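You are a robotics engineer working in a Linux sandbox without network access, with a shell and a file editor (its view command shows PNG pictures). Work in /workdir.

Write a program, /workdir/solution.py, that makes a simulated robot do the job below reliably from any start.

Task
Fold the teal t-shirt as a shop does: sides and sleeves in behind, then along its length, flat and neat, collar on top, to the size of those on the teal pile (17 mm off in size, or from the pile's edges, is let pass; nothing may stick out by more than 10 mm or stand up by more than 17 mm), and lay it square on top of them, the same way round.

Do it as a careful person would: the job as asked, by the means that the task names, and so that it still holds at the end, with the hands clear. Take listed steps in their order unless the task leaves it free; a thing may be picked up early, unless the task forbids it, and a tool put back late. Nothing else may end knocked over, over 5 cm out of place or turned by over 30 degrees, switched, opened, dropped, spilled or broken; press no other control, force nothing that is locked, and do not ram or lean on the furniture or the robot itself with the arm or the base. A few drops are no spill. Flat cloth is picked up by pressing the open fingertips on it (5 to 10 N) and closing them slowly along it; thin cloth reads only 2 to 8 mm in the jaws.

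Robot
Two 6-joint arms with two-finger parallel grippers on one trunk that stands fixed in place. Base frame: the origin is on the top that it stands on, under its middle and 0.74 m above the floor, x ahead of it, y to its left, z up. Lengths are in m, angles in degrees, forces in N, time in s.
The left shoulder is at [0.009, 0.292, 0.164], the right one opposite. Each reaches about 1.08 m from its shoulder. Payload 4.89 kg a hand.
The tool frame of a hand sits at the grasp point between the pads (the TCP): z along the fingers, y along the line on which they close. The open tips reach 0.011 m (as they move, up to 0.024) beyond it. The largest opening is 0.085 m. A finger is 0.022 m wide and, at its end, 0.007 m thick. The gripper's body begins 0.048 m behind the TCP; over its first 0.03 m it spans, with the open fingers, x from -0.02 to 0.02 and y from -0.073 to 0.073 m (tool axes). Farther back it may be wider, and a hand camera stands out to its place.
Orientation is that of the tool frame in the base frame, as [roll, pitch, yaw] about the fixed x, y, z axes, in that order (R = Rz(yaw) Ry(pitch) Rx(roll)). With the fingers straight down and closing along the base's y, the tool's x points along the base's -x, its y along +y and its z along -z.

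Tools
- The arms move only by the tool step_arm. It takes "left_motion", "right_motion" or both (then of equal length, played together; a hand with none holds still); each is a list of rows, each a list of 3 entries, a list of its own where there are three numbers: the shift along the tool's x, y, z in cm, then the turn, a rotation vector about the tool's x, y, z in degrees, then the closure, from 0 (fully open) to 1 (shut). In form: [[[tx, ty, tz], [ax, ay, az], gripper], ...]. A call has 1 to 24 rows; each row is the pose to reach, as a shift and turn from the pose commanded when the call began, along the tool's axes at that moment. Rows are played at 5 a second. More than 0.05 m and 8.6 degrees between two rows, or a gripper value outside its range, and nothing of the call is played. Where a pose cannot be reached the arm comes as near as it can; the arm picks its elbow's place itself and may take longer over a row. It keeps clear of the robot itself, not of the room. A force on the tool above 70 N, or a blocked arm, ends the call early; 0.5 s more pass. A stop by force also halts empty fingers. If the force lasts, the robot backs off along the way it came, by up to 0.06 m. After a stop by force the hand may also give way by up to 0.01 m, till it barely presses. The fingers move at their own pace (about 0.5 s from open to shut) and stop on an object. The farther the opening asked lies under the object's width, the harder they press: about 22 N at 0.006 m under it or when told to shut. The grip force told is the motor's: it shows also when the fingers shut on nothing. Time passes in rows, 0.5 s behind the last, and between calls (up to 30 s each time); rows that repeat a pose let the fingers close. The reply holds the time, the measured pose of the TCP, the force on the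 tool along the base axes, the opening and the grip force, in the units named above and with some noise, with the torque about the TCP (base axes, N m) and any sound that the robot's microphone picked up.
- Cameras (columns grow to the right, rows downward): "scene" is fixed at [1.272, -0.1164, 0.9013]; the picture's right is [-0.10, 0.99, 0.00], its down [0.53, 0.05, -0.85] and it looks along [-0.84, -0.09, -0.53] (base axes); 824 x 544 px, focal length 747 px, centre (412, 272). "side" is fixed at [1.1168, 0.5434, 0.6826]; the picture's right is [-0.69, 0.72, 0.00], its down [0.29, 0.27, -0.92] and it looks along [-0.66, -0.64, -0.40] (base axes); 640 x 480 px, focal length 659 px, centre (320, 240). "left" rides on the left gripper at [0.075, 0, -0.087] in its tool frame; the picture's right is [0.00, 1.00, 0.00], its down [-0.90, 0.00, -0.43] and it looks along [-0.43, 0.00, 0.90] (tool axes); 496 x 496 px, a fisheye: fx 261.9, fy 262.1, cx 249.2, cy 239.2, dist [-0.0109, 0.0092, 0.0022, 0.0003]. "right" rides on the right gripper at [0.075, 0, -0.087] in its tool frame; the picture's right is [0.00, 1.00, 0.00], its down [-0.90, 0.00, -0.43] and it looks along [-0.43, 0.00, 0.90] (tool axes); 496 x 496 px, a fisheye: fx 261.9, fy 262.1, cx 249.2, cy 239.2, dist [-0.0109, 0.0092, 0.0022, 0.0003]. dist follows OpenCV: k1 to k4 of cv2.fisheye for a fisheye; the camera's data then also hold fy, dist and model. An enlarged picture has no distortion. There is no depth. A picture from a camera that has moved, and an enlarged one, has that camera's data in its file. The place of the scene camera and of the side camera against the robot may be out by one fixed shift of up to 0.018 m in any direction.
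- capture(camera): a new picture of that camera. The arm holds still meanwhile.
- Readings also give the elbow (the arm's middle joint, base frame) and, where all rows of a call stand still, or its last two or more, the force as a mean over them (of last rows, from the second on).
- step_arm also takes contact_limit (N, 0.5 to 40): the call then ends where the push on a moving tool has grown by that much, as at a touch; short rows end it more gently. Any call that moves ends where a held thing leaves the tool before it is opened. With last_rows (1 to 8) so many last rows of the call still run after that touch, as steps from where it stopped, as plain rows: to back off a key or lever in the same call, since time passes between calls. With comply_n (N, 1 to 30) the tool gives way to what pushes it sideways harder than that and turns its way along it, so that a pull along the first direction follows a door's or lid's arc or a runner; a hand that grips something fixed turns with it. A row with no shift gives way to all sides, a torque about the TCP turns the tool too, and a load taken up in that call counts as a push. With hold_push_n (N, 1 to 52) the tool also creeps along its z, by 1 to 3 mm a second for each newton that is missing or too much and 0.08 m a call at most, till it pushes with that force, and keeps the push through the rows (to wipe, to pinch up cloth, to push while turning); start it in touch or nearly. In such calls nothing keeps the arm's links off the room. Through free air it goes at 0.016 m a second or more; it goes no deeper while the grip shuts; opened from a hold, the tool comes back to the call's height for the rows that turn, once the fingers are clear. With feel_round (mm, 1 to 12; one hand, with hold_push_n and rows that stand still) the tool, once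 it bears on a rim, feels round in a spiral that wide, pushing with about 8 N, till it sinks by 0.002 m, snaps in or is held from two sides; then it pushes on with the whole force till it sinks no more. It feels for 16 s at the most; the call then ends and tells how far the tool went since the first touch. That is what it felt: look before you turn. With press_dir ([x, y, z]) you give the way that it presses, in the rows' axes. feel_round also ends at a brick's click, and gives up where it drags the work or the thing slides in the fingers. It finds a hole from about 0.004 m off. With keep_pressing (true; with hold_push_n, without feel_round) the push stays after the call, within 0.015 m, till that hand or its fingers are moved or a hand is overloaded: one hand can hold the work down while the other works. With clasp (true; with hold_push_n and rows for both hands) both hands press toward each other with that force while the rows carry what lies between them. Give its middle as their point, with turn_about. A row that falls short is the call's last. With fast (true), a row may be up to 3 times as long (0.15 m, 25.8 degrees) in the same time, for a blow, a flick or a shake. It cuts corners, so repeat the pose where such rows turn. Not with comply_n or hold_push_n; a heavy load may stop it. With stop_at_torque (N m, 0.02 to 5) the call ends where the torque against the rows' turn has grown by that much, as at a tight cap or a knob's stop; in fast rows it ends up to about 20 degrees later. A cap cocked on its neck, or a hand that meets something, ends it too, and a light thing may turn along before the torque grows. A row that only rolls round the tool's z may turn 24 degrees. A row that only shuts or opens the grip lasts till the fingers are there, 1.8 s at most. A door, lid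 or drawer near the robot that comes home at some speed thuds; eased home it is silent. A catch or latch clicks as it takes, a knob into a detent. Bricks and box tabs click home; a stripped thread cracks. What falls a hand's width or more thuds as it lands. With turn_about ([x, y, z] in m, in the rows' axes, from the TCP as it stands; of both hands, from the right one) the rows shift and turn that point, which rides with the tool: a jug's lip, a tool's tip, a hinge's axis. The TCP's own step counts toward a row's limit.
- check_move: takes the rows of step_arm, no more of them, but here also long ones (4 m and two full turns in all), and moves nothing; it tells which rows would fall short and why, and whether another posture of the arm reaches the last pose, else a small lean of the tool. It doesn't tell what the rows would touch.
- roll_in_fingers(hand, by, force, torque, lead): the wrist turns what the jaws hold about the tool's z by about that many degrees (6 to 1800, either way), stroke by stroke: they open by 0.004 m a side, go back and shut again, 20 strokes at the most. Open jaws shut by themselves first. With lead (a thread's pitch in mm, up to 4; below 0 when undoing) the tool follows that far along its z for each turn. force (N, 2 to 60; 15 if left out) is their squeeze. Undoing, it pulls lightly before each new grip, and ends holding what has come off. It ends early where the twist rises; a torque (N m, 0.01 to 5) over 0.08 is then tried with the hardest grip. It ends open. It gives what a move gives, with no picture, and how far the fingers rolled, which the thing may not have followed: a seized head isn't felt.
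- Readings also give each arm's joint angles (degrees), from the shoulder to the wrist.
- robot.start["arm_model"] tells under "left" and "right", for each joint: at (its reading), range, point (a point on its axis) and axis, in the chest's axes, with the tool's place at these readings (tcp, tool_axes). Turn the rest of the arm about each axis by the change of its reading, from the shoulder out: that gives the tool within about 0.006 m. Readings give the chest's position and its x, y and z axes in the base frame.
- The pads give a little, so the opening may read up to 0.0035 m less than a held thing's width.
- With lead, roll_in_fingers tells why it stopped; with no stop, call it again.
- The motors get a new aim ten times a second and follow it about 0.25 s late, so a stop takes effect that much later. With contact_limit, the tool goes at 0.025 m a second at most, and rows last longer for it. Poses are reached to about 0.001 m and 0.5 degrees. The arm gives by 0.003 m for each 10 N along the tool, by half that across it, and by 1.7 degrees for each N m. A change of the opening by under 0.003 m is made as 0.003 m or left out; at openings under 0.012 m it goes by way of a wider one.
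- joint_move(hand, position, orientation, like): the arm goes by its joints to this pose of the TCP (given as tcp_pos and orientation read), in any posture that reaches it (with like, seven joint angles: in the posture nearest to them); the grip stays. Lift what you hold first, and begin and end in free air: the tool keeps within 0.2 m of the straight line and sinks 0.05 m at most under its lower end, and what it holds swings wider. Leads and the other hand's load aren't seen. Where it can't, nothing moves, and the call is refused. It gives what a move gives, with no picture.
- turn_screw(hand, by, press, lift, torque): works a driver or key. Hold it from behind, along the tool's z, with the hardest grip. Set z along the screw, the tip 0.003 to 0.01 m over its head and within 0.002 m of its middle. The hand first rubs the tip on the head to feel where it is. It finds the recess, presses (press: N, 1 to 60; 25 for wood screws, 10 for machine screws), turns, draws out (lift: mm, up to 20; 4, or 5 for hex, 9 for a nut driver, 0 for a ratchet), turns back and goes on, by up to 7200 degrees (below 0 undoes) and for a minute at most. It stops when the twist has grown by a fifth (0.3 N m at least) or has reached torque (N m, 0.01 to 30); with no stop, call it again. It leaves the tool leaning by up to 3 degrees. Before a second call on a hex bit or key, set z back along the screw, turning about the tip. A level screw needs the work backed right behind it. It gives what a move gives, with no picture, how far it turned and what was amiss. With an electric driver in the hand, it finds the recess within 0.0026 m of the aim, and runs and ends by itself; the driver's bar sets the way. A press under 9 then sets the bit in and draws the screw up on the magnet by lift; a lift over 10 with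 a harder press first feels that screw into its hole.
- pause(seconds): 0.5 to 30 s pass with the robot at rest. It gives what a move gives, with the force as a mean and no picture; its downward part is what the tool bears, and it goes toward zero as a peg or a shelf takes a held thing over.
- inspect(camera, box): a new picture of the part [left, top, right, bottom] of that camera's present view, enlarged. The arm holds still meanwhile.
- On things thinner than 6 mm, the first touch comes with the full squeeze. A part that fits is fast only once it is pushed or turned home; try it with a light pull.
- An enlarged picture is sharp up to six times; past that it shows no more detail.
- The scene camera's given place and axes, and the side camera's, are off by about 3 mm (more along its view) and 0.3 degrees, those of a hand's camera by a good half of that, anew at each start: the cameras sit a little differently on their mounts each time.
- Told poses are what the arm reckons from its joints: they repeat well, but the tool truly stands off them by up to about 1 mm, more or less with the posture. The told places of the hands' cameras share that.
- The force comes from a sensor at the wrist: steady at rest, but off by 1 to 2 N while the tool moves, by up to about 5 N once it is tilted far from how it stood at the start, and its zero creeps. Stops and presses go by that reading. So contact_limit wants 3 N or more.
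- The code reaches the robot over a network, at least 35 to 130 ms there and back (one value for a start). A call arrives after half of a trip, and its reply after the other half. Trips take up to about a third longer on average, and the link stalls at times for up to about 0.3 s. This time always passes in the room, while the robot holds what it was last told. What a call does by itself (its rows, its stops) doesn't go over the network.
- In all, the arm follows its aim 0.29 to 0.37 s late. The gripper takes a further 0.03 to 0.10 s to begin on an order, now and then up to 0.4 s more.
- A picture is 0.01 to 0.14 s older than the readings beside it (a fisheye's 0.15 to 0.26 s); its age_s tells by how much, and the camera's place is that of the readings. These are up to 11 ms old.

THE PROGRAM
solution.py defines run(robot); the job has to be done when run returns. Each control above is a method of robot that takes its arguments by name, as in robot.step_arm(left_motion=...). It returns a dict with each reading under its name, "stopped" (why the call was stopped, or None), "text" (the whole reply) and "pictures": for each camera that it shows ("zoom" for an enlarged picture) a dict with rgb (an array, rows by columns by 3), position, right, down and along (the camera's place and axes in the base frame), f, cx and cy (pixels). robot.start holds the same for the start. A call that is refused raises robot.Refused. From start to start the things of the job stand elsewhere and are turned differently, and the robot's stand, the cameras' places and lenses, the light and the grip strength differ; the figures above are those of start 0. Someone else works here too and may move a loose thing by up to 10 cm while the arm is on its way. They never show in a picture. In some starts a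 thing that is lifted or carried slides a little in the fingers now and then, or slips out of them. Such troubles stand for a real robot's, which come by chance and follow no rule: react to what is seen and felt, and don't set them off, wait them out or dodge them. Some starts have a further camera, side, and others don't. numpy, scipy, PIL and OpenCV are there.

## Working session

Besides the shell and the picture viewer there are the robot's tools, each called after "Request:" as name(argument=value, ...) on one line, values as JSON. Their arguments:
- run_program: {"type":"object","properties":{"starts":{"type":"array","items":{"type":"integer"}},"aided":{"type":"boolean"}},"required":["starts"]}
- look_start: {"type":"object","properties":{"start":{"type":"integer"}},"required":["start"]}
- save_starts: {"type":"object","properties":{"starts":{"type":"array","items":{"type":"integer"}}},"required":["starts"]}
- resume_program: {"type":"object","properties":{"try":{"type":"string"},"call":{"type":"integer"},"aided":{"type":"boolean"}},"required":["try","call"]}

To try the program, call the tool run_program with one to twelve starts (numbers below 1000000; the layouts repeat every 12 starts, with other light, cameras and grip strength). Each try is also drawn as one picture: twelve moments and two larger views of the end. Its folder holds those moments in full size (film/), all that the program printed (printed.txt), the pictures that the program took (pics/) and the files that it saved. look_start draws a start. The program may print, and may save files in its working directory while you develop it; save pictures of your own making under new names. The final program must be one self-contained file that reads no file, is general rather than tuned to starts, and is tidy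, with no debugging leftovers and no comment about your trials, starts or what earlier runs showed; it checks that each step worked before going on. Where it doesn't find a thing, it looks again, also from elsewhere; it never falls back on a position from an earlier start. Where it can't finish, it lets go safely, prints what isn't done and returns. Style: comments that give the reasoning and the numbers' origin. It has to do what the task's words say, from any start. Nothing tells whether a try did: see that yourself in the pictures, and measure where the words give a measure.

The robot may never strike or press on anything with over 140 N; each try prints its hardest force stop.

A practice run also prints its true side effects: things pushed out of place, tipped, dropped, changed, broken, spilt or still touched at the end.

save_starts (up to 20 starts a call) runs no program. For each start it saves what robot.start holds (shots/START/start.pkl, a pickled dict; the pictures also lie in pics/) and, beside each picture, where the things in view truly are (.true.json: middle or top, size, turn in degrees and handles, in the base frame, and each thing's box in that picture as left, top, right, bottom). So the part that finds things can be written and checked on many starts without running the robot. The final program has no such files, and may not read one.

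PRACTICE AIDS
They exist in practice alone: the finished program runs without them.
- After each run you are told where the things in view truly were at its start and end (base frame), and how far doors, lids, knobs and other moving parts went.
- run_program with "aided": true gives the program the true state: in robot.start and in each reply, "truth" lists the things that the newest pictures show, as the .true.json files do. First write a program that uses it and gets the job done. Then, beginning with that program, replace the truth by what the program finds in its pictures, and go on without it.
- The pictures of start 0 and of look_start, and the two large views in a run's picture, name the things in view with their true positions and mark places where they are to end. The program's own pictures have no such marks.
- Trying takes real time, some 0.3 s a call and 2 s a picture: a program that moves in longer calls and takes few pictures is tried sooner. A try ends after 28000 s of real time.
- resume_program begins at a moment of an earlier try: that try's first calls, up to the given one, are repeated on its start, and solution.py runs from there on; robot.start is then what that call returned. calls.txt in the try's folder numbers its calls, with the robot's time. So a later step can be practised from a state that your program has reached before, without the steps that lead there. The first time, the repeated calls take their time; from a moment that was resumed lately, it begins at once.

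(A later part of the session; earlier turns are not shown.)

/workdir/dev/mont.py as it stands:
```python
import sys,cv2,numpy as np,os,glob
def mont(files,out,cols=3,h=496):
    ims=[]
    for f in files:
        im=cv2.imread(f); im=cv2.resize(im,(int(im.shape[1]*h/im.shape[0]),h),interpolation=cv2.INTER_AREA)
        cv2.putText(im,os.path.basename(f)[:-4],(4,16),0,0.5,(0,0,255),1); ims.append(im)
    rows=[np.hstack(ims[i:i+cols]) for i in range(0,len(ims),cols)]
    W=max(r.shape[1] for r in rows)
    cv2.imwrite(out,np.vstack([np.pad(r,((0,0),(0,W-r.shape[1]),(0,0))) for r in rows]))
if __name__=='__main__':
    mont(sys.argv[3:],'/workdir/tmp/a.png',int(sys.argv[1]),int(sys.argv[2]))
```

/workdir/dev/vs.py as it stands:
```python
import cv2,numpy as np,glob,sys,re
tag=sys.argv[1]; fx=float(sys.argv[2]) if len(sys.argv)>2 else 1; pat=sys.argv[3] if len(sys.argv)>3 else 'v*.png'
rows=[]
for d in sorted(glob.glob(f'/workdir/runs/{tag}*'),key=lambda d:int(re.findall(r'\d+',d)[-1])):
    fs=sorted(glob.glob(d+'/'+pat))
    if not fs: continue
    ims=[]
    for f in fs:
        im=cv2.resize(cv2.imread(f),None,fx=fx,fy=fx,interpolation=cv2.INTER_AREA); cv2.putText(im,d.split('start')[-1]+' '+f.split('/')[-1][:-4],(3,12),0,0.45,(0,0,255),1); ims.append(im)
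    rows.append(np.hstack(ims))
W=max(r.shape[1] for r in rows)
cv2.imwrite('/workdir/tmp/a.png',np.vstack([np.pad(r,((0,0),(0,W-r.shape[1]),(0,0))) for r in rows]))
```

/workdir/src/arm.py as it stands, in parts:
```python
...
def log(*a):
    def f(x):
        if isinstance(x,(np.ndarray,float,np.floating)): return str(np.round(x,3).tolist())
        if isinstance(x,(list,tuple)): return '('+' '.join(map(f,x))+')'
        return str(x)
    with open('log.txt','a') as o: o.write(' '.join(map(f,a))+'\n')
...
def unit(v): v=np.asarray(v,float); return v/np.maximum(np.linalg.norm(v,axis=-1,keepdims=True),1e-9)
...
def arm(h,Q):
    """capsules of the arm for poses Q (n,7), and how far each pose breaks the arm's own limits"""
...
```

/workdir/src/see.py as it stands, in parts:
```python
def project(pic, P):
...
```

Request:
run_program(starts=[0,1,2,3,4,5,6,7,8,9,10,11], aided=true)

```text
start 0: the program ran to its end; ended at 53 s after 32 calls; force stops 0; side effects: none; picture: runs/009_start0/film.png
truly, at the start (base frame, m): teal t-shirt middle [0.191, -0.082, 0.032], its own corners (two of the hem, then the upper outer ends) [[0.268, -0.042, 0.002], [0.2, -0.083, 0.002], [0.115, -0.002, 0.001], [0.268, -0.136, 0.001]], the middle of its top edge [0.097, -0.083, 0.002], 21% lying open; folded teal t-shirt middle [0.38, -0.281, 0.031], turned 90.0 degrees; folded teal t-shirt middle [0.37, -0.284, 0.01], turned 87.0 degrees
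truly, at the end (base frame, m): teal t-shirt middle [0.253, 0.109, 0.007], its own corners (two of the hem, then the upper outer ends) [[0.452, 0.28, 0.013], [0.46, -0.021, 0.002], [0.158, -0.128, 0.01], [0.175, 0.253, 0.015]], the middle of its top edge [0.192, 0.084, 0.005], 74% lying open; folded teal t-shirt middle [0.38, -0.281, 0.031], turned 90.0 degrees; folded teal t-shirt middle [0.37, -0.284, 0.01], turned 87.0 degrees

start 1: the program ran to its end; ended at 56 s after 33 calls; force stops 0; side effects: none; picture: runs/009_start1/film.png
truly, at the start (base frame, m): teal t-shirt middle [0.229, -0.058, 0.032], its own corners (two of the hem, then the upper outer ends) [[0.301, -0.009, 0.002], [0.238, -0.058, 0.002], [0.144, 0.012, 0.001], [0.312, -0.102, 0.001]], the middle of its top edge [0.136, -0.07, 0.002], 20% lying open; folded teal t-shirt middle [0.381, -0.301, 0.031], turned 95.0 degrees; folded teal t-shirt middle [0.369, -0.308, 0.01], turned 92.0 degrees
truly, at the end (base frame, m): teal t-shirt middle [0.433, 0.114, 0.008], its own corners (two of the hem, then the upper outer ends) [[0.297, 0.283, 0.008], [0.231, -0.004, 0.004], [0.488, -0.136, 0.003], [0.503, 0.285, 0.016]], the middle of its top edge [0.399, 0.095, 0.006], 63% lying open; folded teal t-shirt middle [0.381, -0.301, 0.031], turned 95.0 degrees; folded teal t-shirt middle [0.369, -0.308, 0.01], turned 92.0 degrees

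start 2: the program ran to its end; ended at 95 s after 58 calls; force stops 0; side effects: none; picture: runs/009_start2/film.png
truly, at the start (base frame, m): teal t-shirt middle [0.245, -0.008, 0.032], its own corners (two of the hem, then the upper outer ends) [[0.332, -0.01, 0.002], [0.253, -0.013, 0.002], [0.217, 0.098, 0.001], [0.287, -0.092, 0.001]], the middle of its top edge [0.163, 0.037, 0.002], 21% lying open; folded teal t-shirt middle [0.304, -0.369, 0.031], turned 90.0 degrees; folded teal t-shirt middle [0.294, -0.372, 0.01], turned 88.0 degrees
truly, at the end (base frame, m): teal t-shirt middle [0.368, 0.107, 0.02], its own corners (two of the hem, then the upper outer ends) [[0.482, 0.172, 0.013], [0.452, 0.092, 0.017], [0.395, 0.102, 0.005], [0.322, 0.114, 0.025]], the middle of its top edge [0.438, 0.168, 0.031], 24% lying open; folded teal t-shirt middle [0.304, -0.369, 0.031], turned 90.0 degrees; folded teal t-shirt middle [0.294, -0.372, 0.01], turned 88.0 degrees

start 3: the program ran to its end; ended at 55 s after 32 calls; force stops 0; side effects: none; picture: runs/009_start3/film.png
truly, at the start (base frame, m): teal t-shirt middle [0.238, -0.172, 0.032], its own corners (two of the hem, then the upper outer ends) [[0.325, -0.182, 0.002], [0.245, -0.178, 0.002], [0.221, -0.063, 0.001], [0.272, -0.259, 0.001]], the middle of its top edge [0.16, -0.119, 0.002], 21% lying open; folded teal t-shirt middle [0.363, -0.465, 0.031], turned 88.0 degrees; folded teal t-shirt middle [0.353, -0.466, 0.01], turned 85.0 degrees
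truly, at the end (base frame, m): teal t-shirt middle [0.415, 0.03, 0.007], its own corners (two of the hem, then the upper outer ends) [[0.259, -0.141, 0.002], [0.224, 0.155, 0.009], [0.49, 0.263, 0.007], [0.492, -0.134, 0.022]], the middle of its top edge [0.378, 0.048, 0.006], 64% lying open

start 4: the program ran to its end; ended at 54 s after 33 calls; force stops 0; side effects: none; picture: runs/009_start4/film.png
truly, at the start (base frame, m): teal t-shirt middle [0.284, 0.384, 0.032], its own corners (two of the hem, then the upper outer ends) [[0.202, 0.357, 0.002], [0.276, 0.386, 0.002], [0.346, 0.292, 0.001], [0.218, 0.449, 0.001]], the middle of its top edge [0.377, 0.368, 0.002], 20% lying open; folded teal t-shirt middle [0.252, 0.621, 0.031], turned -94.0 degrees; folded teal t-shirt middle [0.262, 0.62, 0.01], turned -96.0 degrees
truly, at the end (base frame, m): teal t-shirt middle [0.255, -0.052, 0.011], its own corners (two of the hem, then the upper outer ends) [[0.181, -0.133, 0.002], [0.447, -0.149, 0.004], [0.194, -0.269, 0.001], [0.213, 0.142, 0.01]], the middle of its top edge [0.282, -0.057, 0.002], 42% lying open

start 5: the program ran to its end; ended at 82 s after 47 calls; force stops 0; side effects: none; picture: runs/009_start5/film.png
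truly, at the start (base frame, m): teal t-shirt middle [0.15, -0.22, 0.032], its own corners (two of the hem, then the upper outer ends) [[0.235, -0.235, 0.002], [0.156, -0.226, 0.002], [0.139, -0.11, 0.001], [0.178, -0.309, 0.001]], the middle of its top edge [0.075, -0.163, 0.002], 21% lying open; folded teal t-shirt middle [0.315, -0.534, 0.031], turned 83.0 degrees; folded teal t-shirt middle [0.305, -0.53, 0.01], turned 80.0 degrees
truly, at the end (base frame, m): teal t-shirt middle [0.425, 0.026, 0.007], its own corners (two of the hem, then the upper outer ends) [[0.265, -0.145, 0.002], [0.234, 0.166, 0.005], [0.49, 0.27, 0.002], [0.492, -0.137, 0.013]], the middle of its top edge [0.402, 0.049, 0.006], 64% lying open

start 6: the program ran to its end; ended at 60 s after 40 calls; force stops 4, the hardest at 70 N; side effects: none; picture: runs/009_start6/film.png
truly, at the start (base frame, m): teal t-shirt middle [0.19, -0.072, 0.032], its own corners (two of the hem, then the upper outer ends) [[0.272, -0.044, 0.002], [0.198, -0.075, 0.001], [0.126, 0.018, 0.001], [0.257, -0.136, 0.001]], the middle of its top edge [0.097, -0.059, 0.002], 20% lying open; folded teal t-shirt middle [0.277, -0.248, 0.031], turned 119.0 degrees; folded teal t-shirt middle [0.271, -0.252, 0.01], turned 116.0 degrees
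truly, at the end (base frame, m): teal t-shirt middle [0.342, -0.167, 0.046], its own corners (two of the hem, then the upper outer ends) [[0.373, -0.081, 0.002], [0.28, -0.163, 0.047], [0.535, -0.179, 0.024], [0.323, -0.094, 0.001]], the middle of its top edge [0.312, -0.141, 0.084], 23% lying open; folded teal t-shirt middle [0.277, -0.261, 0.031], turned 124.0 degrees; folded teal t-shirt middle [0.273, -0.268, 0.01], turned 122.0 degrees

start 7: the program ran to its end; ended at 54 s after 33 calls; force stops 0; side effects: none; picture: runs/009_start7/film.png
truly, at the start (base frame, m): teal t-shirt middle [0.311, 0.309, 0.032], its own corners (two of the hem, then the upper outer ends) [[0.224, 0.303, 0.002], [0.303, 0.314, 0.002], [0.349, 0.206, 0.001], [0.261, 0.389, 0.001]], the middle of its top edge [0.397, 0.273, 0.002], 20% lying open; folded teal t-shirt middle [0.264, 0.654, 0.031], turned -84.0 degrees; folded teal t-shirt middle [0.276, 0.663, 0.01], turned -87.0 degrees
truly, at the end (base frame, m): teal t-shirt middle [0.51, -0.011, 0.01], its own corners (two of the hem, then the upper outer ends) [[0.425, 0.153, 0.005], [0.332, -0.134, 0.002], [0.541, -0.249, 0.001], [0.549, 0.148, 0.019]], the middle of its top edge [0.464, -0.024, 0.006], 52% lying open

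start 8: the program ran to its end; ended at 99 s after 58 calls; force stops 0; side effects: none; picture: runs/009_start8/film.png
truly, at the start (base frame, m): teal t-shirt middle [0.225, -0.084, 0.032], its own corners (two of the hem, then the upper outer ends) [[0.309, -0.065, 0.002], [0.233, -0.087, 0.002], [0.172, 0.013, 0.001], [0.285, -0.155, 0.001]], the middle of its top edge [0.134, -0.059, 0.002], 21% lying open; folded teal t-shirt middle [0.377, -0.329, 0.031], turned 82.0 degrees; folded teal t-shirt middle [0.367, -0.325, 0.01], turned 80.0 degrees
truly, at the end (base frame, m): teal t-shirt middle [0.364, 0.106, 0.016], its own corners (two of the hem, then the upper outer ends) [[0.49, 0.127, 0.019], [0.46, 0.102, 0.012], [0.381, 0.072, 0.009], [0.32, 0.106, 0.025]], the middle of its top edge [0.444, 0.167, 0.024], 26% lying open; folded teal t-shirt middle [0.377, -0.329, 0.031], turned 82.0 degrees; folded teal t-shirt middle [0.367, -0.325, 0.01], turned 80.0 degrees

start 9: the program ran to its end; ended at 63 s after 40 calls; force stops 2, the hardest at 70 N; side effects: none; picture: runs/009_start9/film.png
truly, at the start (base frame, m): teal t-shirt middle [0.232, 0.043, 0.032], its own corners (two of the hem, then the upper outer ends) [[0.149, 0.018, 0.002], [0.223, 0.047, 0.002], [0.292, -0.049, 0.001], [0.166, 0.109, 0.001]], the middle of its top edge [0.324, 0.027, 0.002], 21% lying open; folded teal t-shirt middle [0.214, 0.226, 0.031], turned -74.0 degrees
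truly, at the end (base frame, m): teal t-shirt middle [0.342, 0.161, 0.042], its own corners (two of the hem, then the upper outer ends) [[0.214, 0.085, 0.002], [0.285, 0.13, 0.055], [0.537, 0.173, 0.013], [0.359, 0.116, 0.001]], the middle of its top edge [0.327, 0.192, 0.088], 22% lying open; folded teal t-shirt middle [0.226, 0.221, 0.031], turned -77.0 degrees; folded teal t-shirt middle [0.238, 0.249, 0.01], turned -82.0 degrees

start 10: the program ran to its end; ended at 107 s after 69 calls; force stops 0; side effects: none; picture: runs/009_start10/film.png
truly, at the start (base frame, m): teal t-shirt middle [0.296, -0.044, 0.032], its own corners (two of the hem, then the upper outer ends) [[0.382, -0.032, 0.002], [0.304, -0.047, 0.002], [0.251, 0.057, 0.001], [0.35, -0.12, 0.001]], the middle of its top edge [0.207, -0.012, 0.002], 21% lying open; folded teal t-shirt middle [0.284, -0.27, 0.031], turned 107.0 degrees; folded teal t-shirt middle [0.275, -0.282, 0.01], turned 104.0 degrees
truly, at the end (base frame, m): teal t-shirt middle [0.359, 0.101, 0.015], its own corners (two of the hem, then the upper outer ends) [[0.468, 0.138, 0.008], [0.445, 0.077, 0.008], [0.405, 0.104, 0.007], [0.295, 0.091, 0.013]], the middle of its top edge [0.451, 0.156, 0.025], 29% lying open; folded teal t-shirt middle [0.284, -0.27, 0.031], turned 107.0 degrees; folded teal t-shirt middle [0.275, -0.282, 0.01], turned 104.0 degrees

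start 11: the program ran to its end; ended at 56 s after 32 calls; force stops 0; side effects: none; picture: runs/009_start11/film.png
truly, at the start (base frame, m): teal t-shirt middle [0.242, -0.009, 0.032], its own corners (two of the hem, then the upper outer ends) [[0.327, -0.03, 0.002], [0.248, -0.016, 0.002], [0.238, 0.101, 0.001], [0.265, -0.1, 0.001]], the middle of its top edge [0.171, 0.052, 0.002], 20% lying open; folded teal t-shirt middle [0.38, -0.338, 0.031], turned 80.0 degrees; folded teal t-shirt middle [0.37, -0.336, 0.01], turned 77.0 degrees
truly, at the end (base frame, m): teal t-shirt middle [0.429, 0.11, 0.008], its own corners (two of the hem, then the upper outer ends) [[0.272, 0.281, 0.011], [0.236, -0.016, 0.01], [0.495, -0.127, 0.008], [0.5, 0.256, 0.02]], the middle of its top edge [0.408, 0.083, 0.006], 62% lying open; folded teal t-shirt middle [0.38, -0.338, 0.031], turned 80.0 degrees; folded teal t-shirt middle [0.37, -0.336, 0.01], turned 77.0 degrees
```

```bash
cd /workdir; python3 dev/vs.py 009 0.62
```

```text
(no output)
```

View /workdir/tmp/a.png

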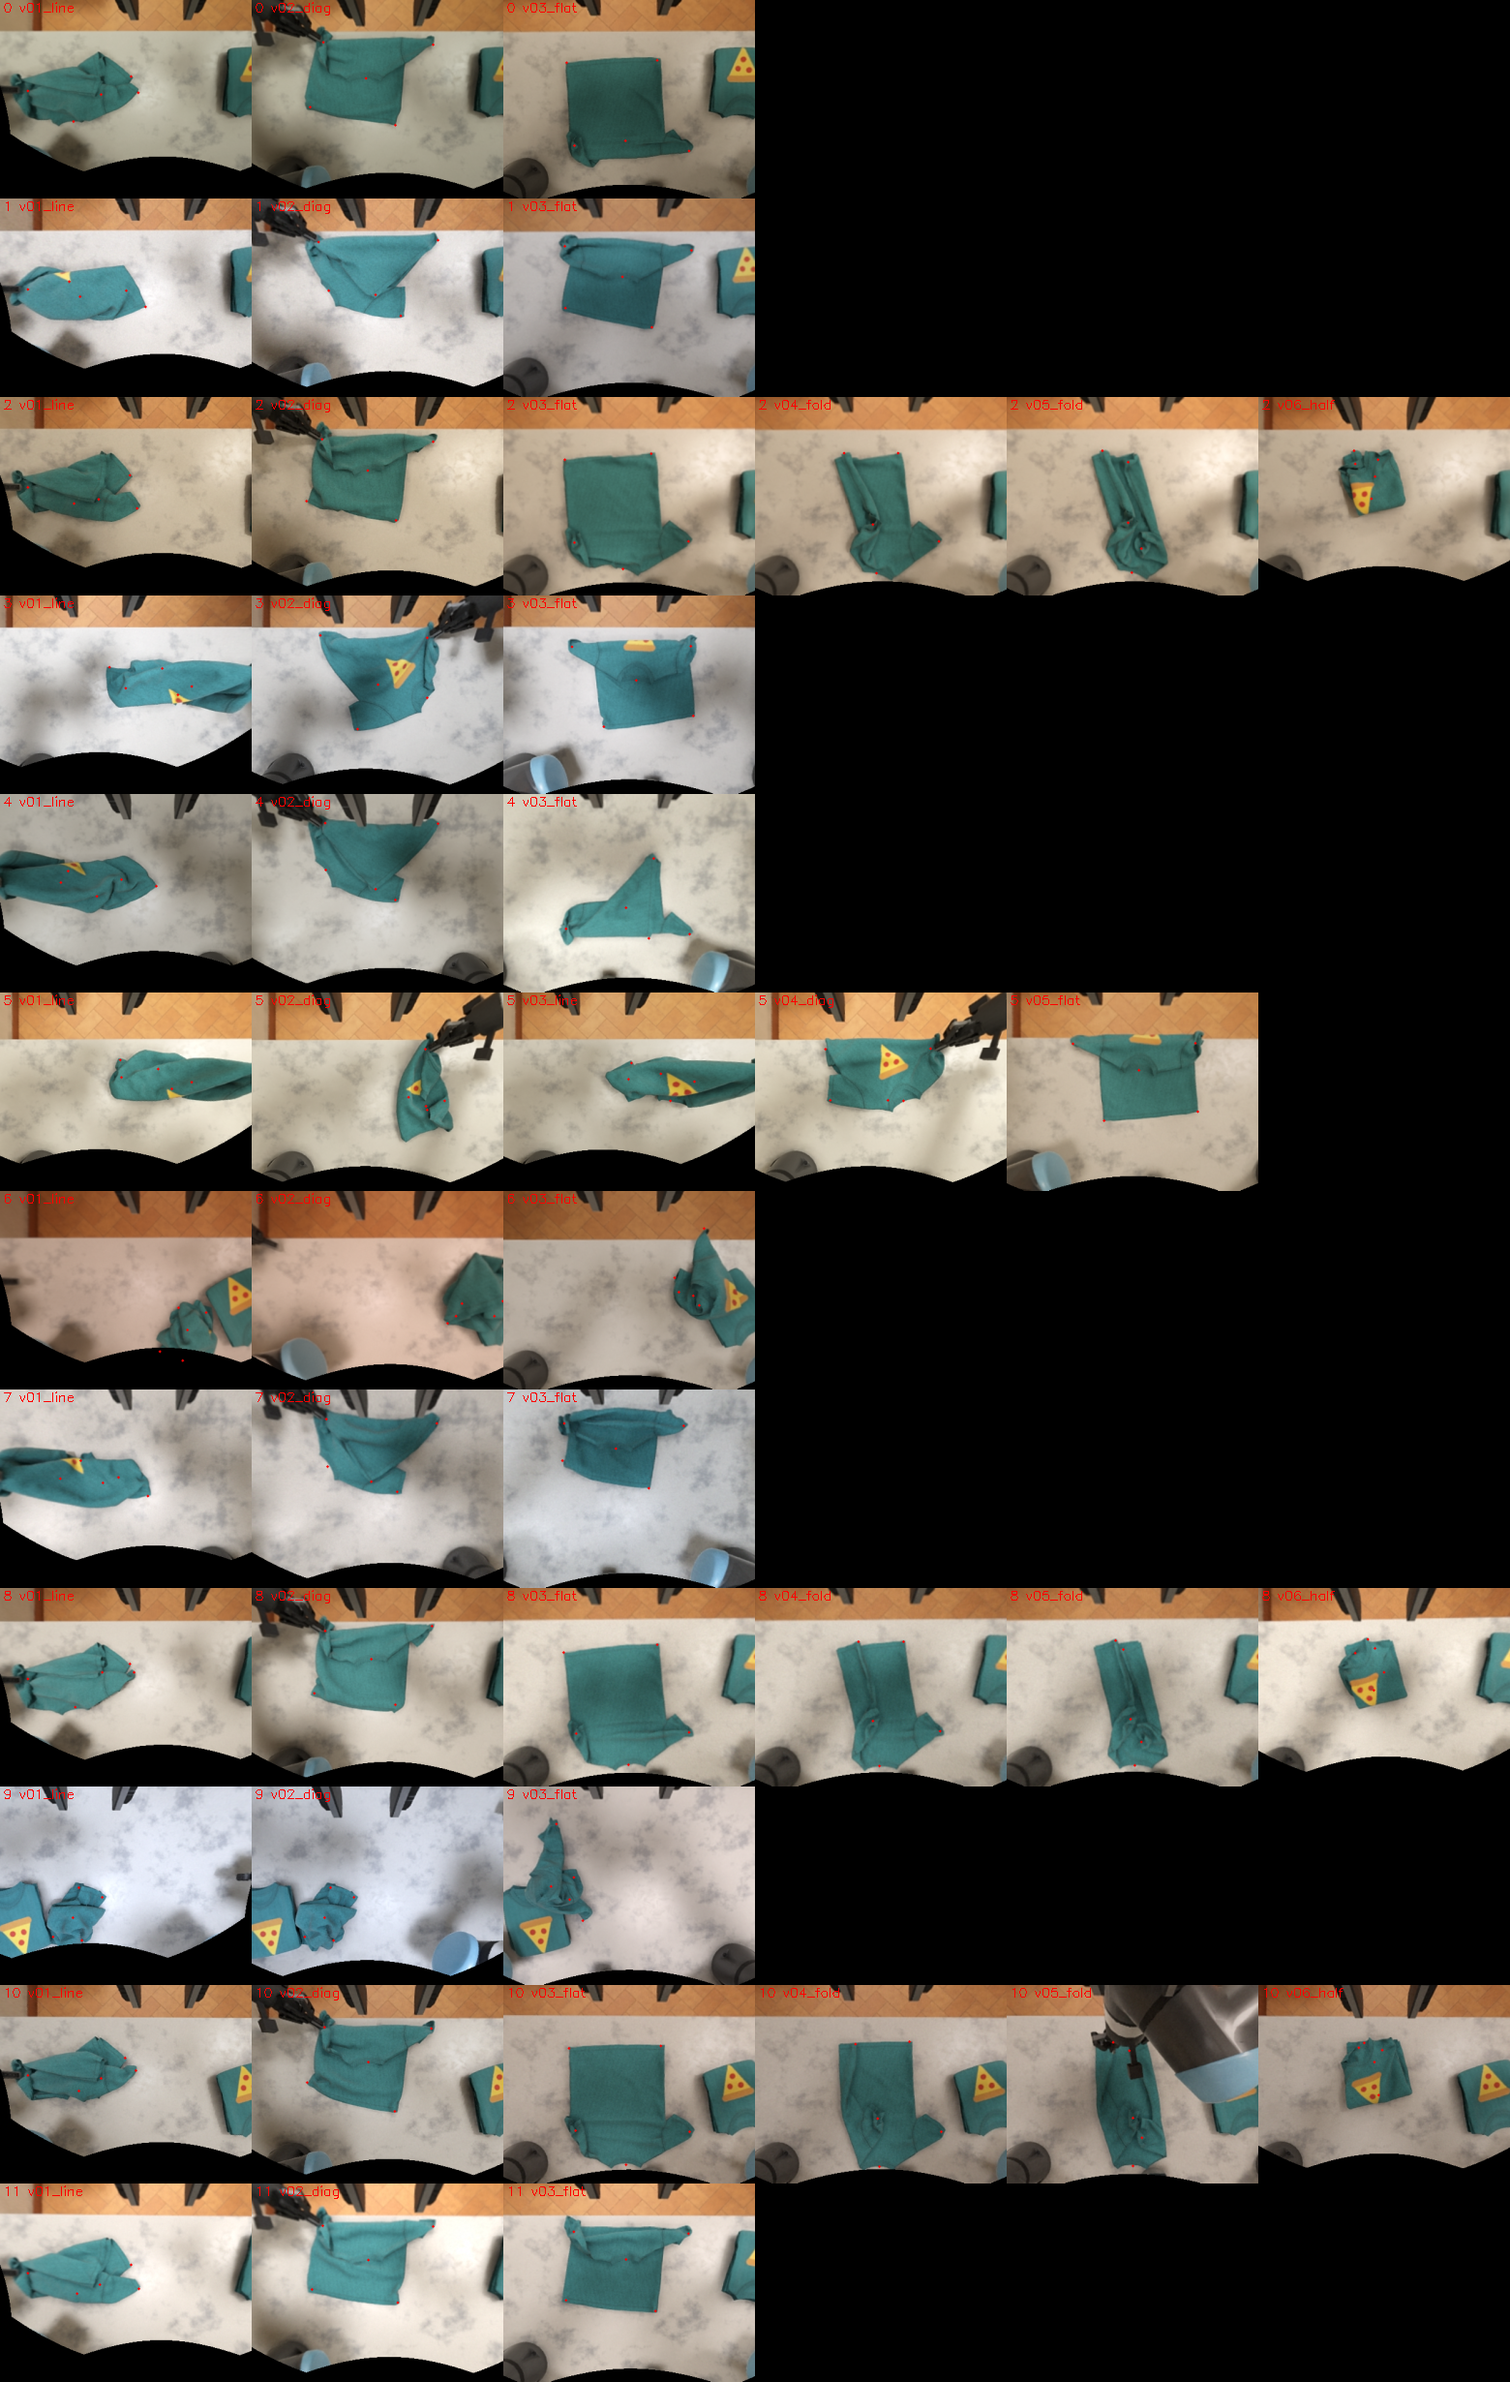

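```bash
cd /workdir; python3 dev/mont.py 4 500 $(for s in 10 8 2; do ls runs/009_start$s/pics/*zoom.png | tail -4; done); grep -vE "^  step" runs/009_start10/log.txt | cut -c1-330
```

```text
TRUTH start (((0.382 -0.032 0.002) (0.304 -0.047 0.002) (0.251 0.057 0.001) (0.35 -0.12 0.001)) (0.207 -0.012 0.002) 0.108 0.21)
pinched ((left 0.008))
TRUTH hang (((0.338 -0.121 0.313) (0.408 -0.034 0.148) (0.361 -0.089 0.164) (0.361 -0.07 0.555)) (0.312 -0.028 0.373) 0.573 0.12)
TRUTH line (((0.35 0.213 0.033) (0.418 0.134 0.004) (0.376 0.099 0.006) (0.361 0.458 0.025)) (0.308 0.287 0.003) 0.053 0.35)
pinched ((right 0.002))
TRUTH diag hung (((0.298 0.349 0.1) (0.26 0.055 0.056) (0.225 -0.052 0.369) (0.23 0.31 0.364)) (0.188 0.162 0.271) 0.385 0.24)
TRUTH diag (((0.337 0.367 0.002) (0.24 0.073 0.01) (0.517 -0.048 0.016) (0.521 0.308 0.015)) (0.404 0.162 0.006) 0.046 0.58)
corners (([0.57, 0.308] 60.35) ([0.329, 0.358] 90.465) ([0.24, 0.068] 97.885) ([0.509, -0.055] 127.896) ([0.536, -0.055] 57.973) ([0.538, 0.277] 153.969))
pinched ((right 0.003))
stretch 0.395 [-0.3, -4.4, -0.3] ((0.411 0.284 0.156) (0.354 -0.011 0.126) (0.364 -0.126 0.426) (0.362 0.264 0.414))
stretch 0.41 [-0.1, -8.7, 0.2] ((0.411 0.28 0.156) (0.366 -0.014 0.132) (0.363 -0.134 0.427) (0.362 0.271 0.414))
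TRUTH hung (((0.407 0.28 0.156) (0.361 -0.014 0.132) (0.363 -0.134 0.427) (0.362 0.271 0.414)) (0.297 0.085 0.358) 0.438 0.25)
TRUTH flat (((0.45 0.272 0.012) (0.458 -0.035 0.004) (0.172 -0.13 0.008) (0.177 0.249 0.014)) (0.062 0.082 0.002) 0.04 0.86)
variant 2 rev True
job {'left': 'sleeve'} ([0.191, 0.24, 0.003, -6.83, -17.872, 2.141, 0.04])
pinched ((left 0.004))
job {'left': 'hem'} ([0.44, 0.262, 0.0, 11.92, 0.0, 0.0, 0.04])
pinched ((left 0.002))
TRUTH fold (((0.464 0.155 0.007) (0.472 -0.024 0.004) (0.172 -0.13 0.008) (0.216 0.081 0.023)) (0.055 0.076 0.002) 0.036 0.7)
job {'right': 'sleeve'} ([0.181, -0.116, 0.0, 11.92, 0.0, 0.0, 0.04])
pinched ((right 0.004))
job {'right': 'hem'} ([0.445, -0.03, 0.0, 11.92, 0.0, 0.0, 0.04])
pinched ((right 0.001))
TEXT (right hand out of reach, approached as far as the arm can: row 4 (row 4: the arm would meet the other arm; short by 0.014 m and 1.0 degrees))
TEXT (right hand out of reach, approached as far as the arm can: row 2 (row 2: the arm would meet the other arm; short by 0.042 m and 1.0 degrees))
TRUTH fold (((0.47 0.136 0.007) (0.442 0.081 0.013) (0.152 0.04 0.015) (0.219 0.069 0.024)) (0.058 0.069 0.002) 0.037 0.55)
TEXT (left hand out of reach, approached as far as the arm can: row 1 (row 1: the arm would meet the other arm; short by 0.021 m and 5.0 degrees) right hand out of reach, approached as far as the arm can: row 1 (row 1: the arm would meet the other arm; short by 0.02 m and 4.0 degrees))
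length ([0.068, 0.111, 0.0, -78.08, 0.0, -0.0, 0.04] [0.099, -0.03, 0.001, 101.92, -1.239, 5.871, 0.04])
pinched ((left 0.003) (right 0.004))
TRUTH half (((0.468 0.138 0.008) (0.445 0.077 0.008) (0.405 0.104 0.007) (0.295 0.091 0.013)) (0.451 0.156 0.025) 0.05 0.29)
```

View /workdir/tmp/a.png

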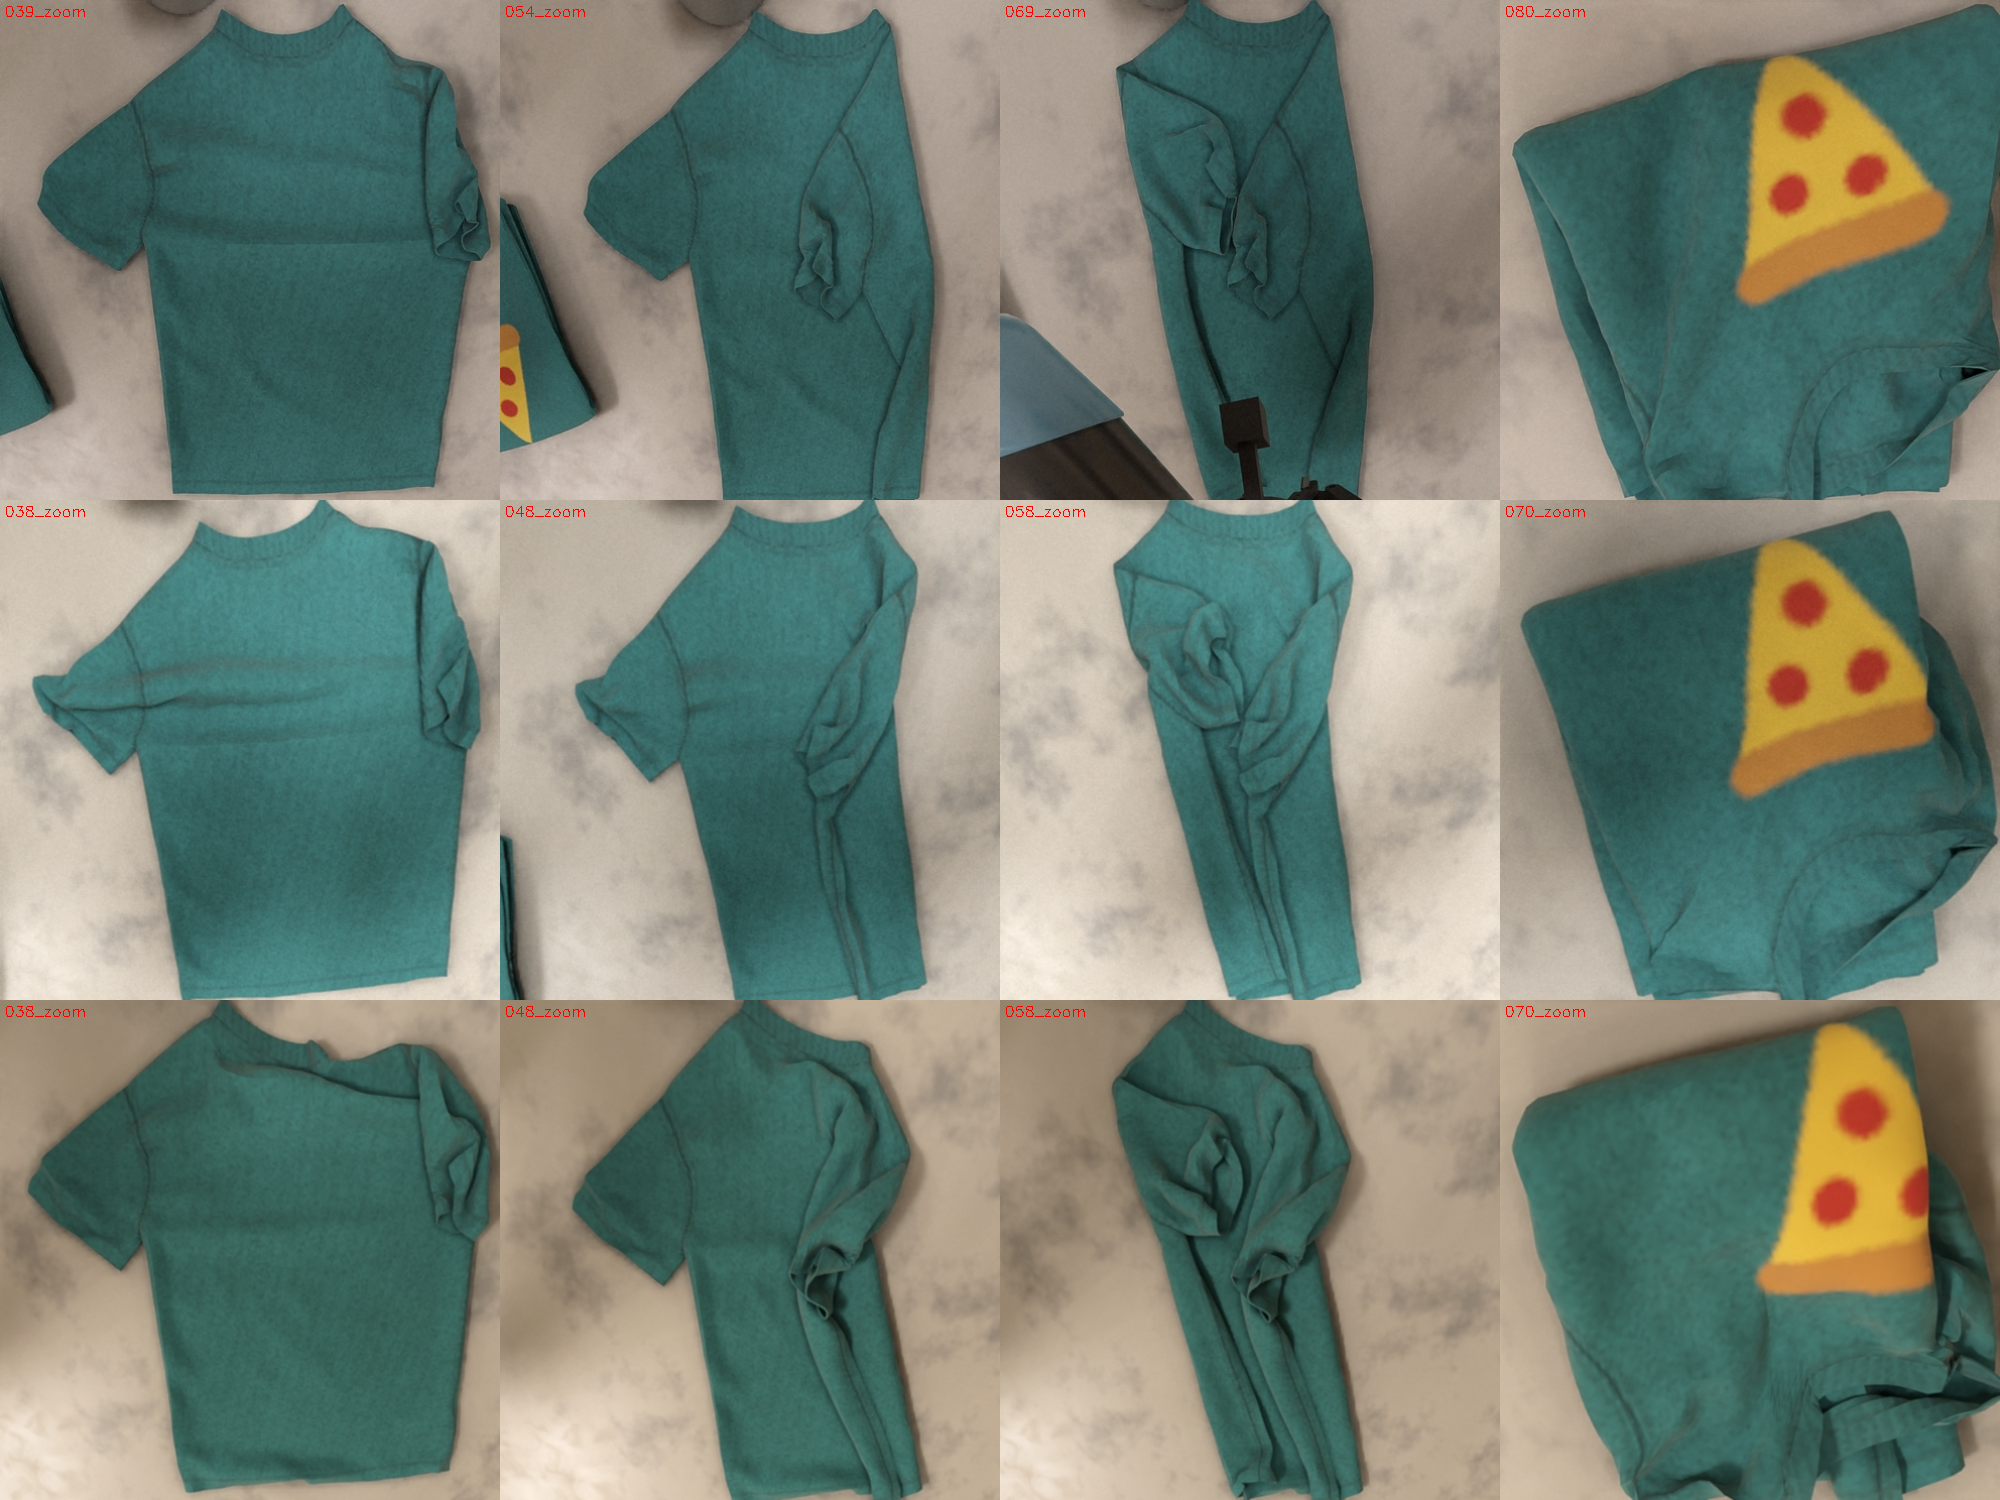

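```bash
cd /workdir; ls runs/009_start10/pics/*.png | tr '\n' ' ' | sed 's#runs/009_start10/pics/##g'; python3 dev/mont.py 5 400 $(ls runs/009_start10/pics/*scene.png | tail -8) $(ls runs/009_start8/pics/*scene.png | tail -6)  $(ls runs/009_start2/pics/*scene.png | tail -6)
```

```text
000_left.png 000_right.png 000_scene.png 000_side.png 008_right.png 011_right.png 012_zoom.png 017_scene.png 021_right.png 022_zoom.png 029_scene.png 030_left.png 031_right.png 032_side.png 038_left.png 039_zoom.png 044_scene.png 050_scene.png 053_left.png 054_zoom.png 059_scene.png 065_scene.png 068_left.png 069_zoom.png 076_scene.png 079_left.png 080_zoom.png 082_scene.png 083_side.png 
```

View /workdir/tmp/a.png

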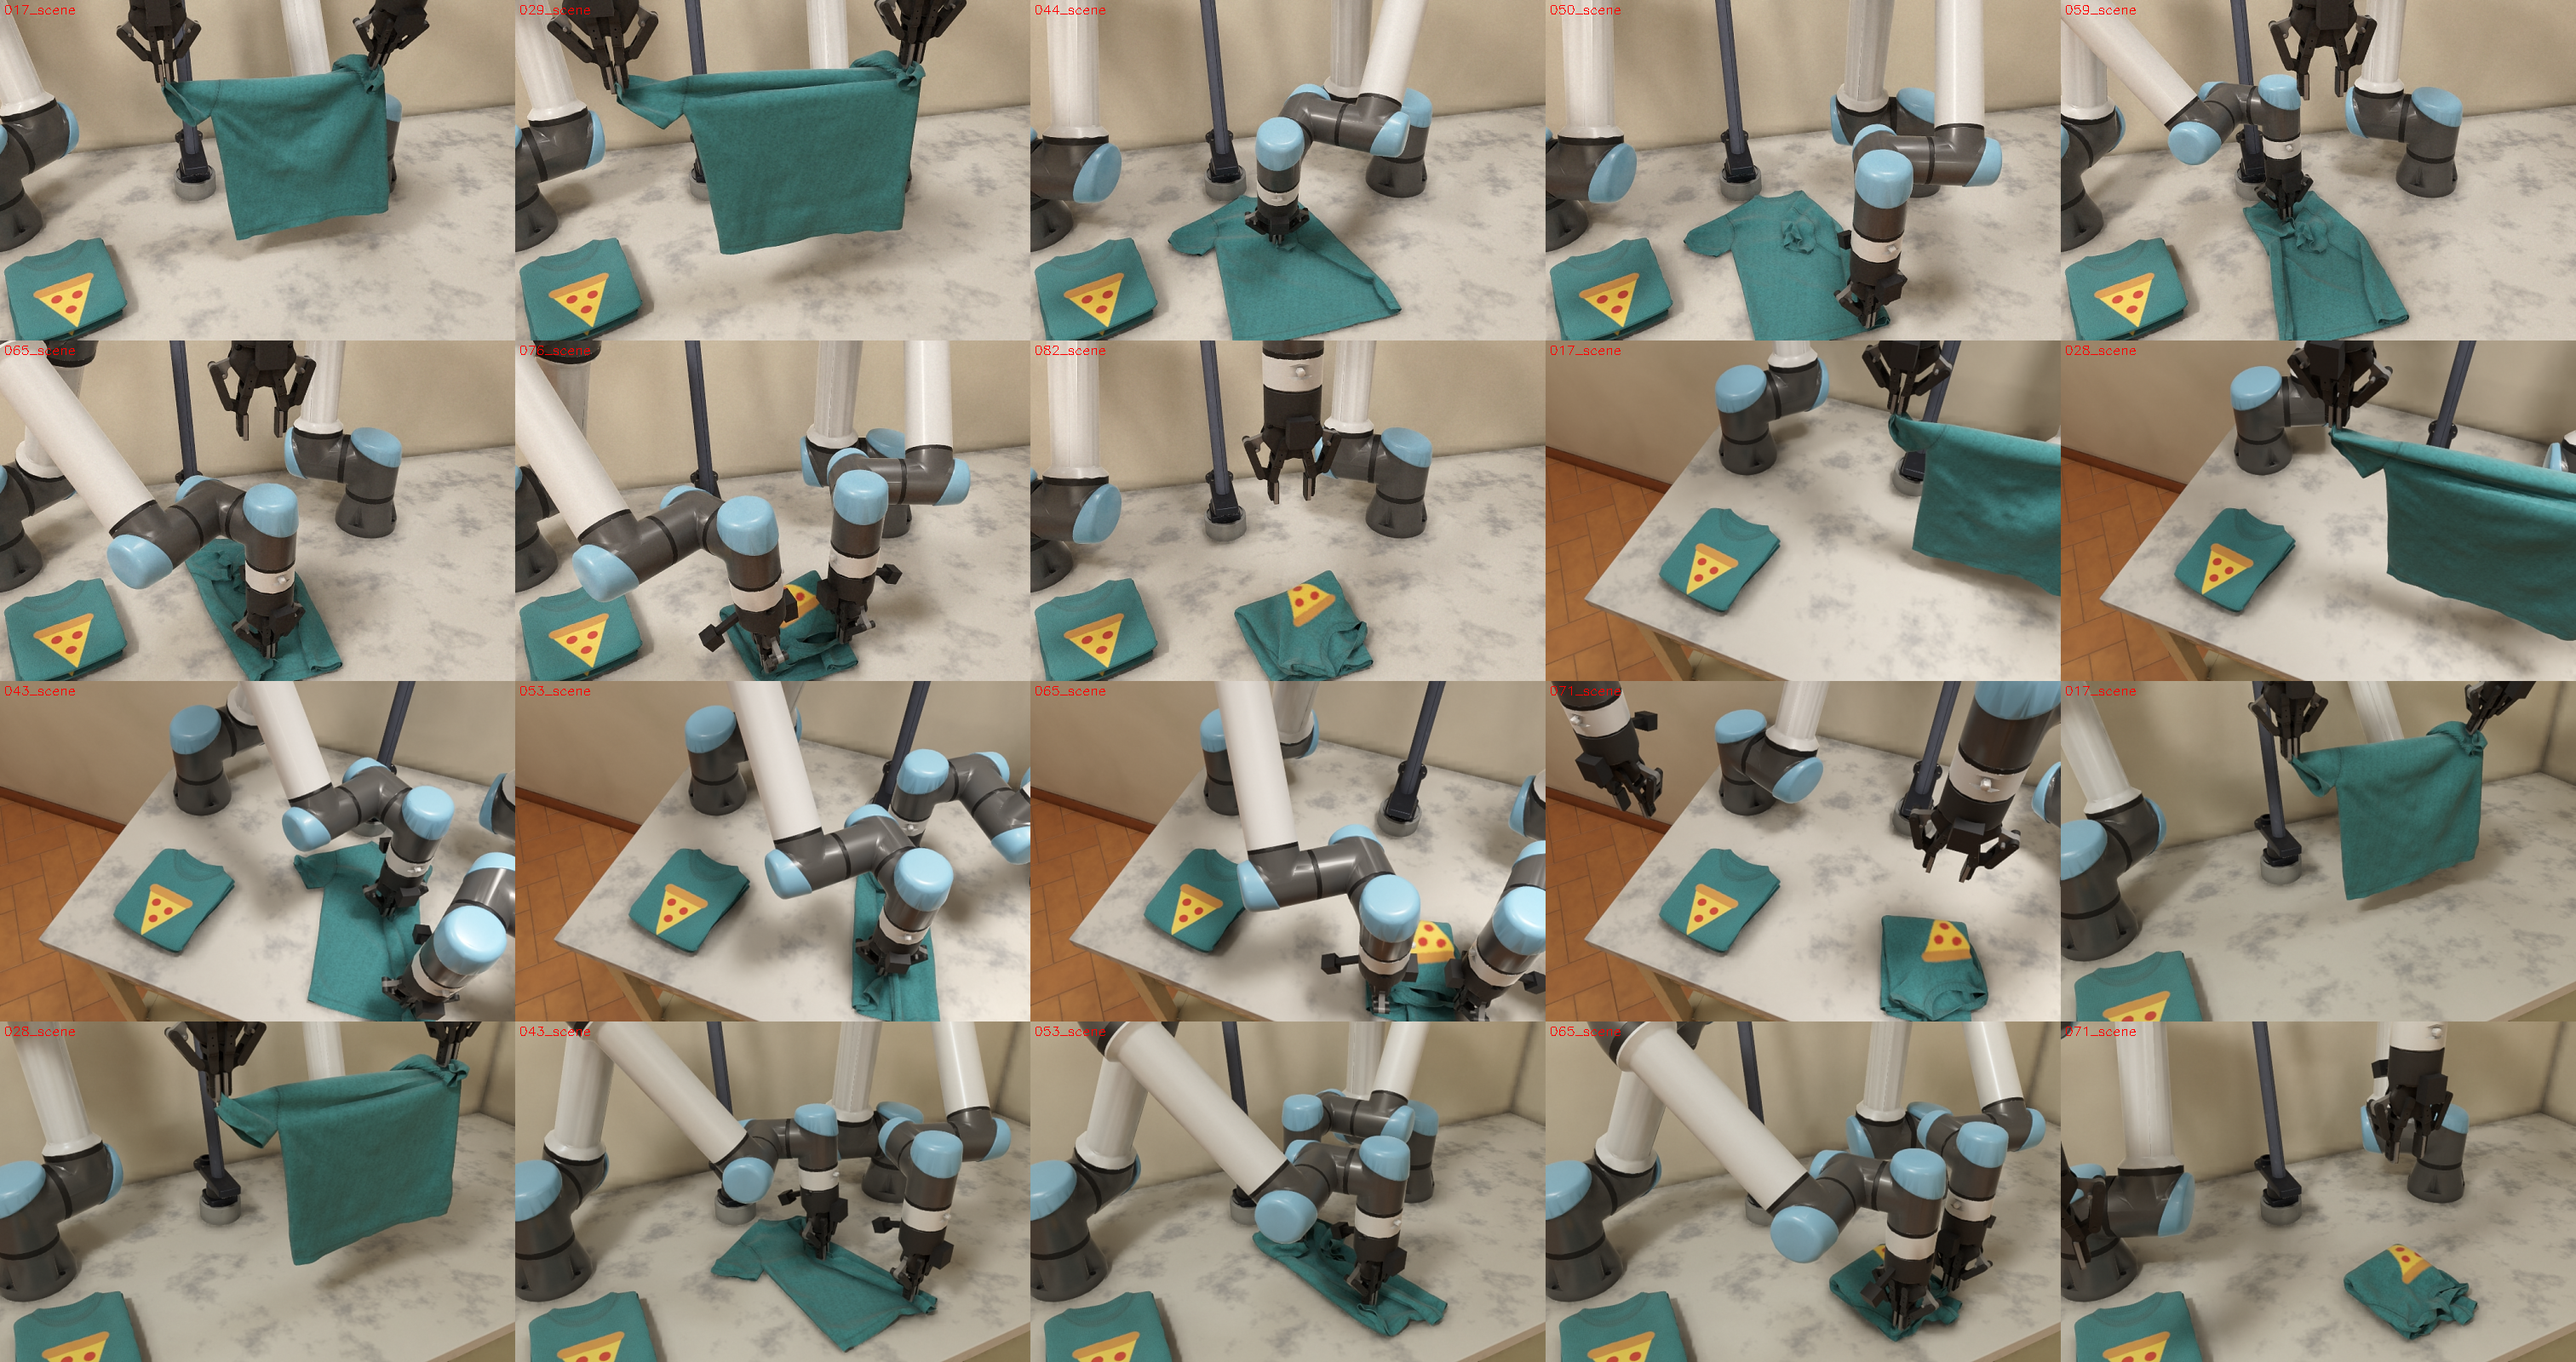

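```bash
cd /workdir; cat > dev/lib.py <<'E'
import json,glob,os,re
def load(f):
    j=json.load(open(f[:-4]+'.json')); j['rgb']=cv2.imread(f)[:,:,::-1].copy(); return j
def rect(pic,o,e,half,res,z=0.004):
    t=np.array([-e[1],e[0]]); a=np.arange(half[0],-half[0],-res); c=np.arange(half[1],-half[1],-res)
    P=o+a[:,None,None]*e+c[None,:,None]*t
    u,v,ok=project(pic,np.dstack([P,np.full(P.shape[:2],z)])); im=cv2.remap(pic['rgb'],u.astype(np.float32),v.astype(np.float32),cv2.INTER_CUBIC); im[~ok]=0
    return im
E
cat > tmp/t.py <<'E'
exec(open('/workdir/src/arm.py').read()); exec(open('/workdir/src/see.py').read()); exec(open('/workdir/dev/lib.py').read())
print(json.load(open('runs/009_start10/pics/039_zoom.json')))
out=[]
for f,o,n in(('runs/009_start10/pics/039_zoom.png',[0.457,0.118],[0.062,0.082]),('runs/009_start8/pics/038_zoom.png',None,None)):
    if o is None:
        l=[l for l in open('runs/009_start8/log.txt') if 'TRUTH flat' in l][0]; v=[float(x) for x in re.findall(r'-?\d+\.\d+',l)]; o=[(v[0]+v[3])/2,(v[1]+v[4])/2]; n=v[12:14]; print(l)
    o=np.array(o); e=unit(np.array(n)-o); im=rect(load(f),o+0.2*e,e,(0.23,0.25),0.0005)
    im=(255*(im/255.)**0.7).astype(np.uint8)
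    for k in range(-4,5):
        cv2.line(im,(500+100*k,0),(500+100*k,920),(255,0,0),1); cv2.line(im,(0,460+100*k),(1000,460+100*k),(255,0,0),1)
    out.append(im)
cv2.imwrite('tmp/a.png',np.hstack(out)[:,:,::-1])
E
python3 tmp/t.py
```

```text
{'position': [0.3059, 0.0699, 0.5109], 'right': [0.0027, 1.0, 0.0025], 'down': [0.9045, -0.0034, 0.4264], 'along': [0.4264, 0.001, -0.9045], 'f': 425.0, 'cx': 265.0, 'cy': 549.8, 'age_s': 0.178}
TRUTH flat (((0.446 0.29 0.011) (0.472 -0.021 0.003) (0.179 -0.128 0.01) (0.176 0.248 0.014)) (0.073 0.074 0.002) 0.034 0.84)
```

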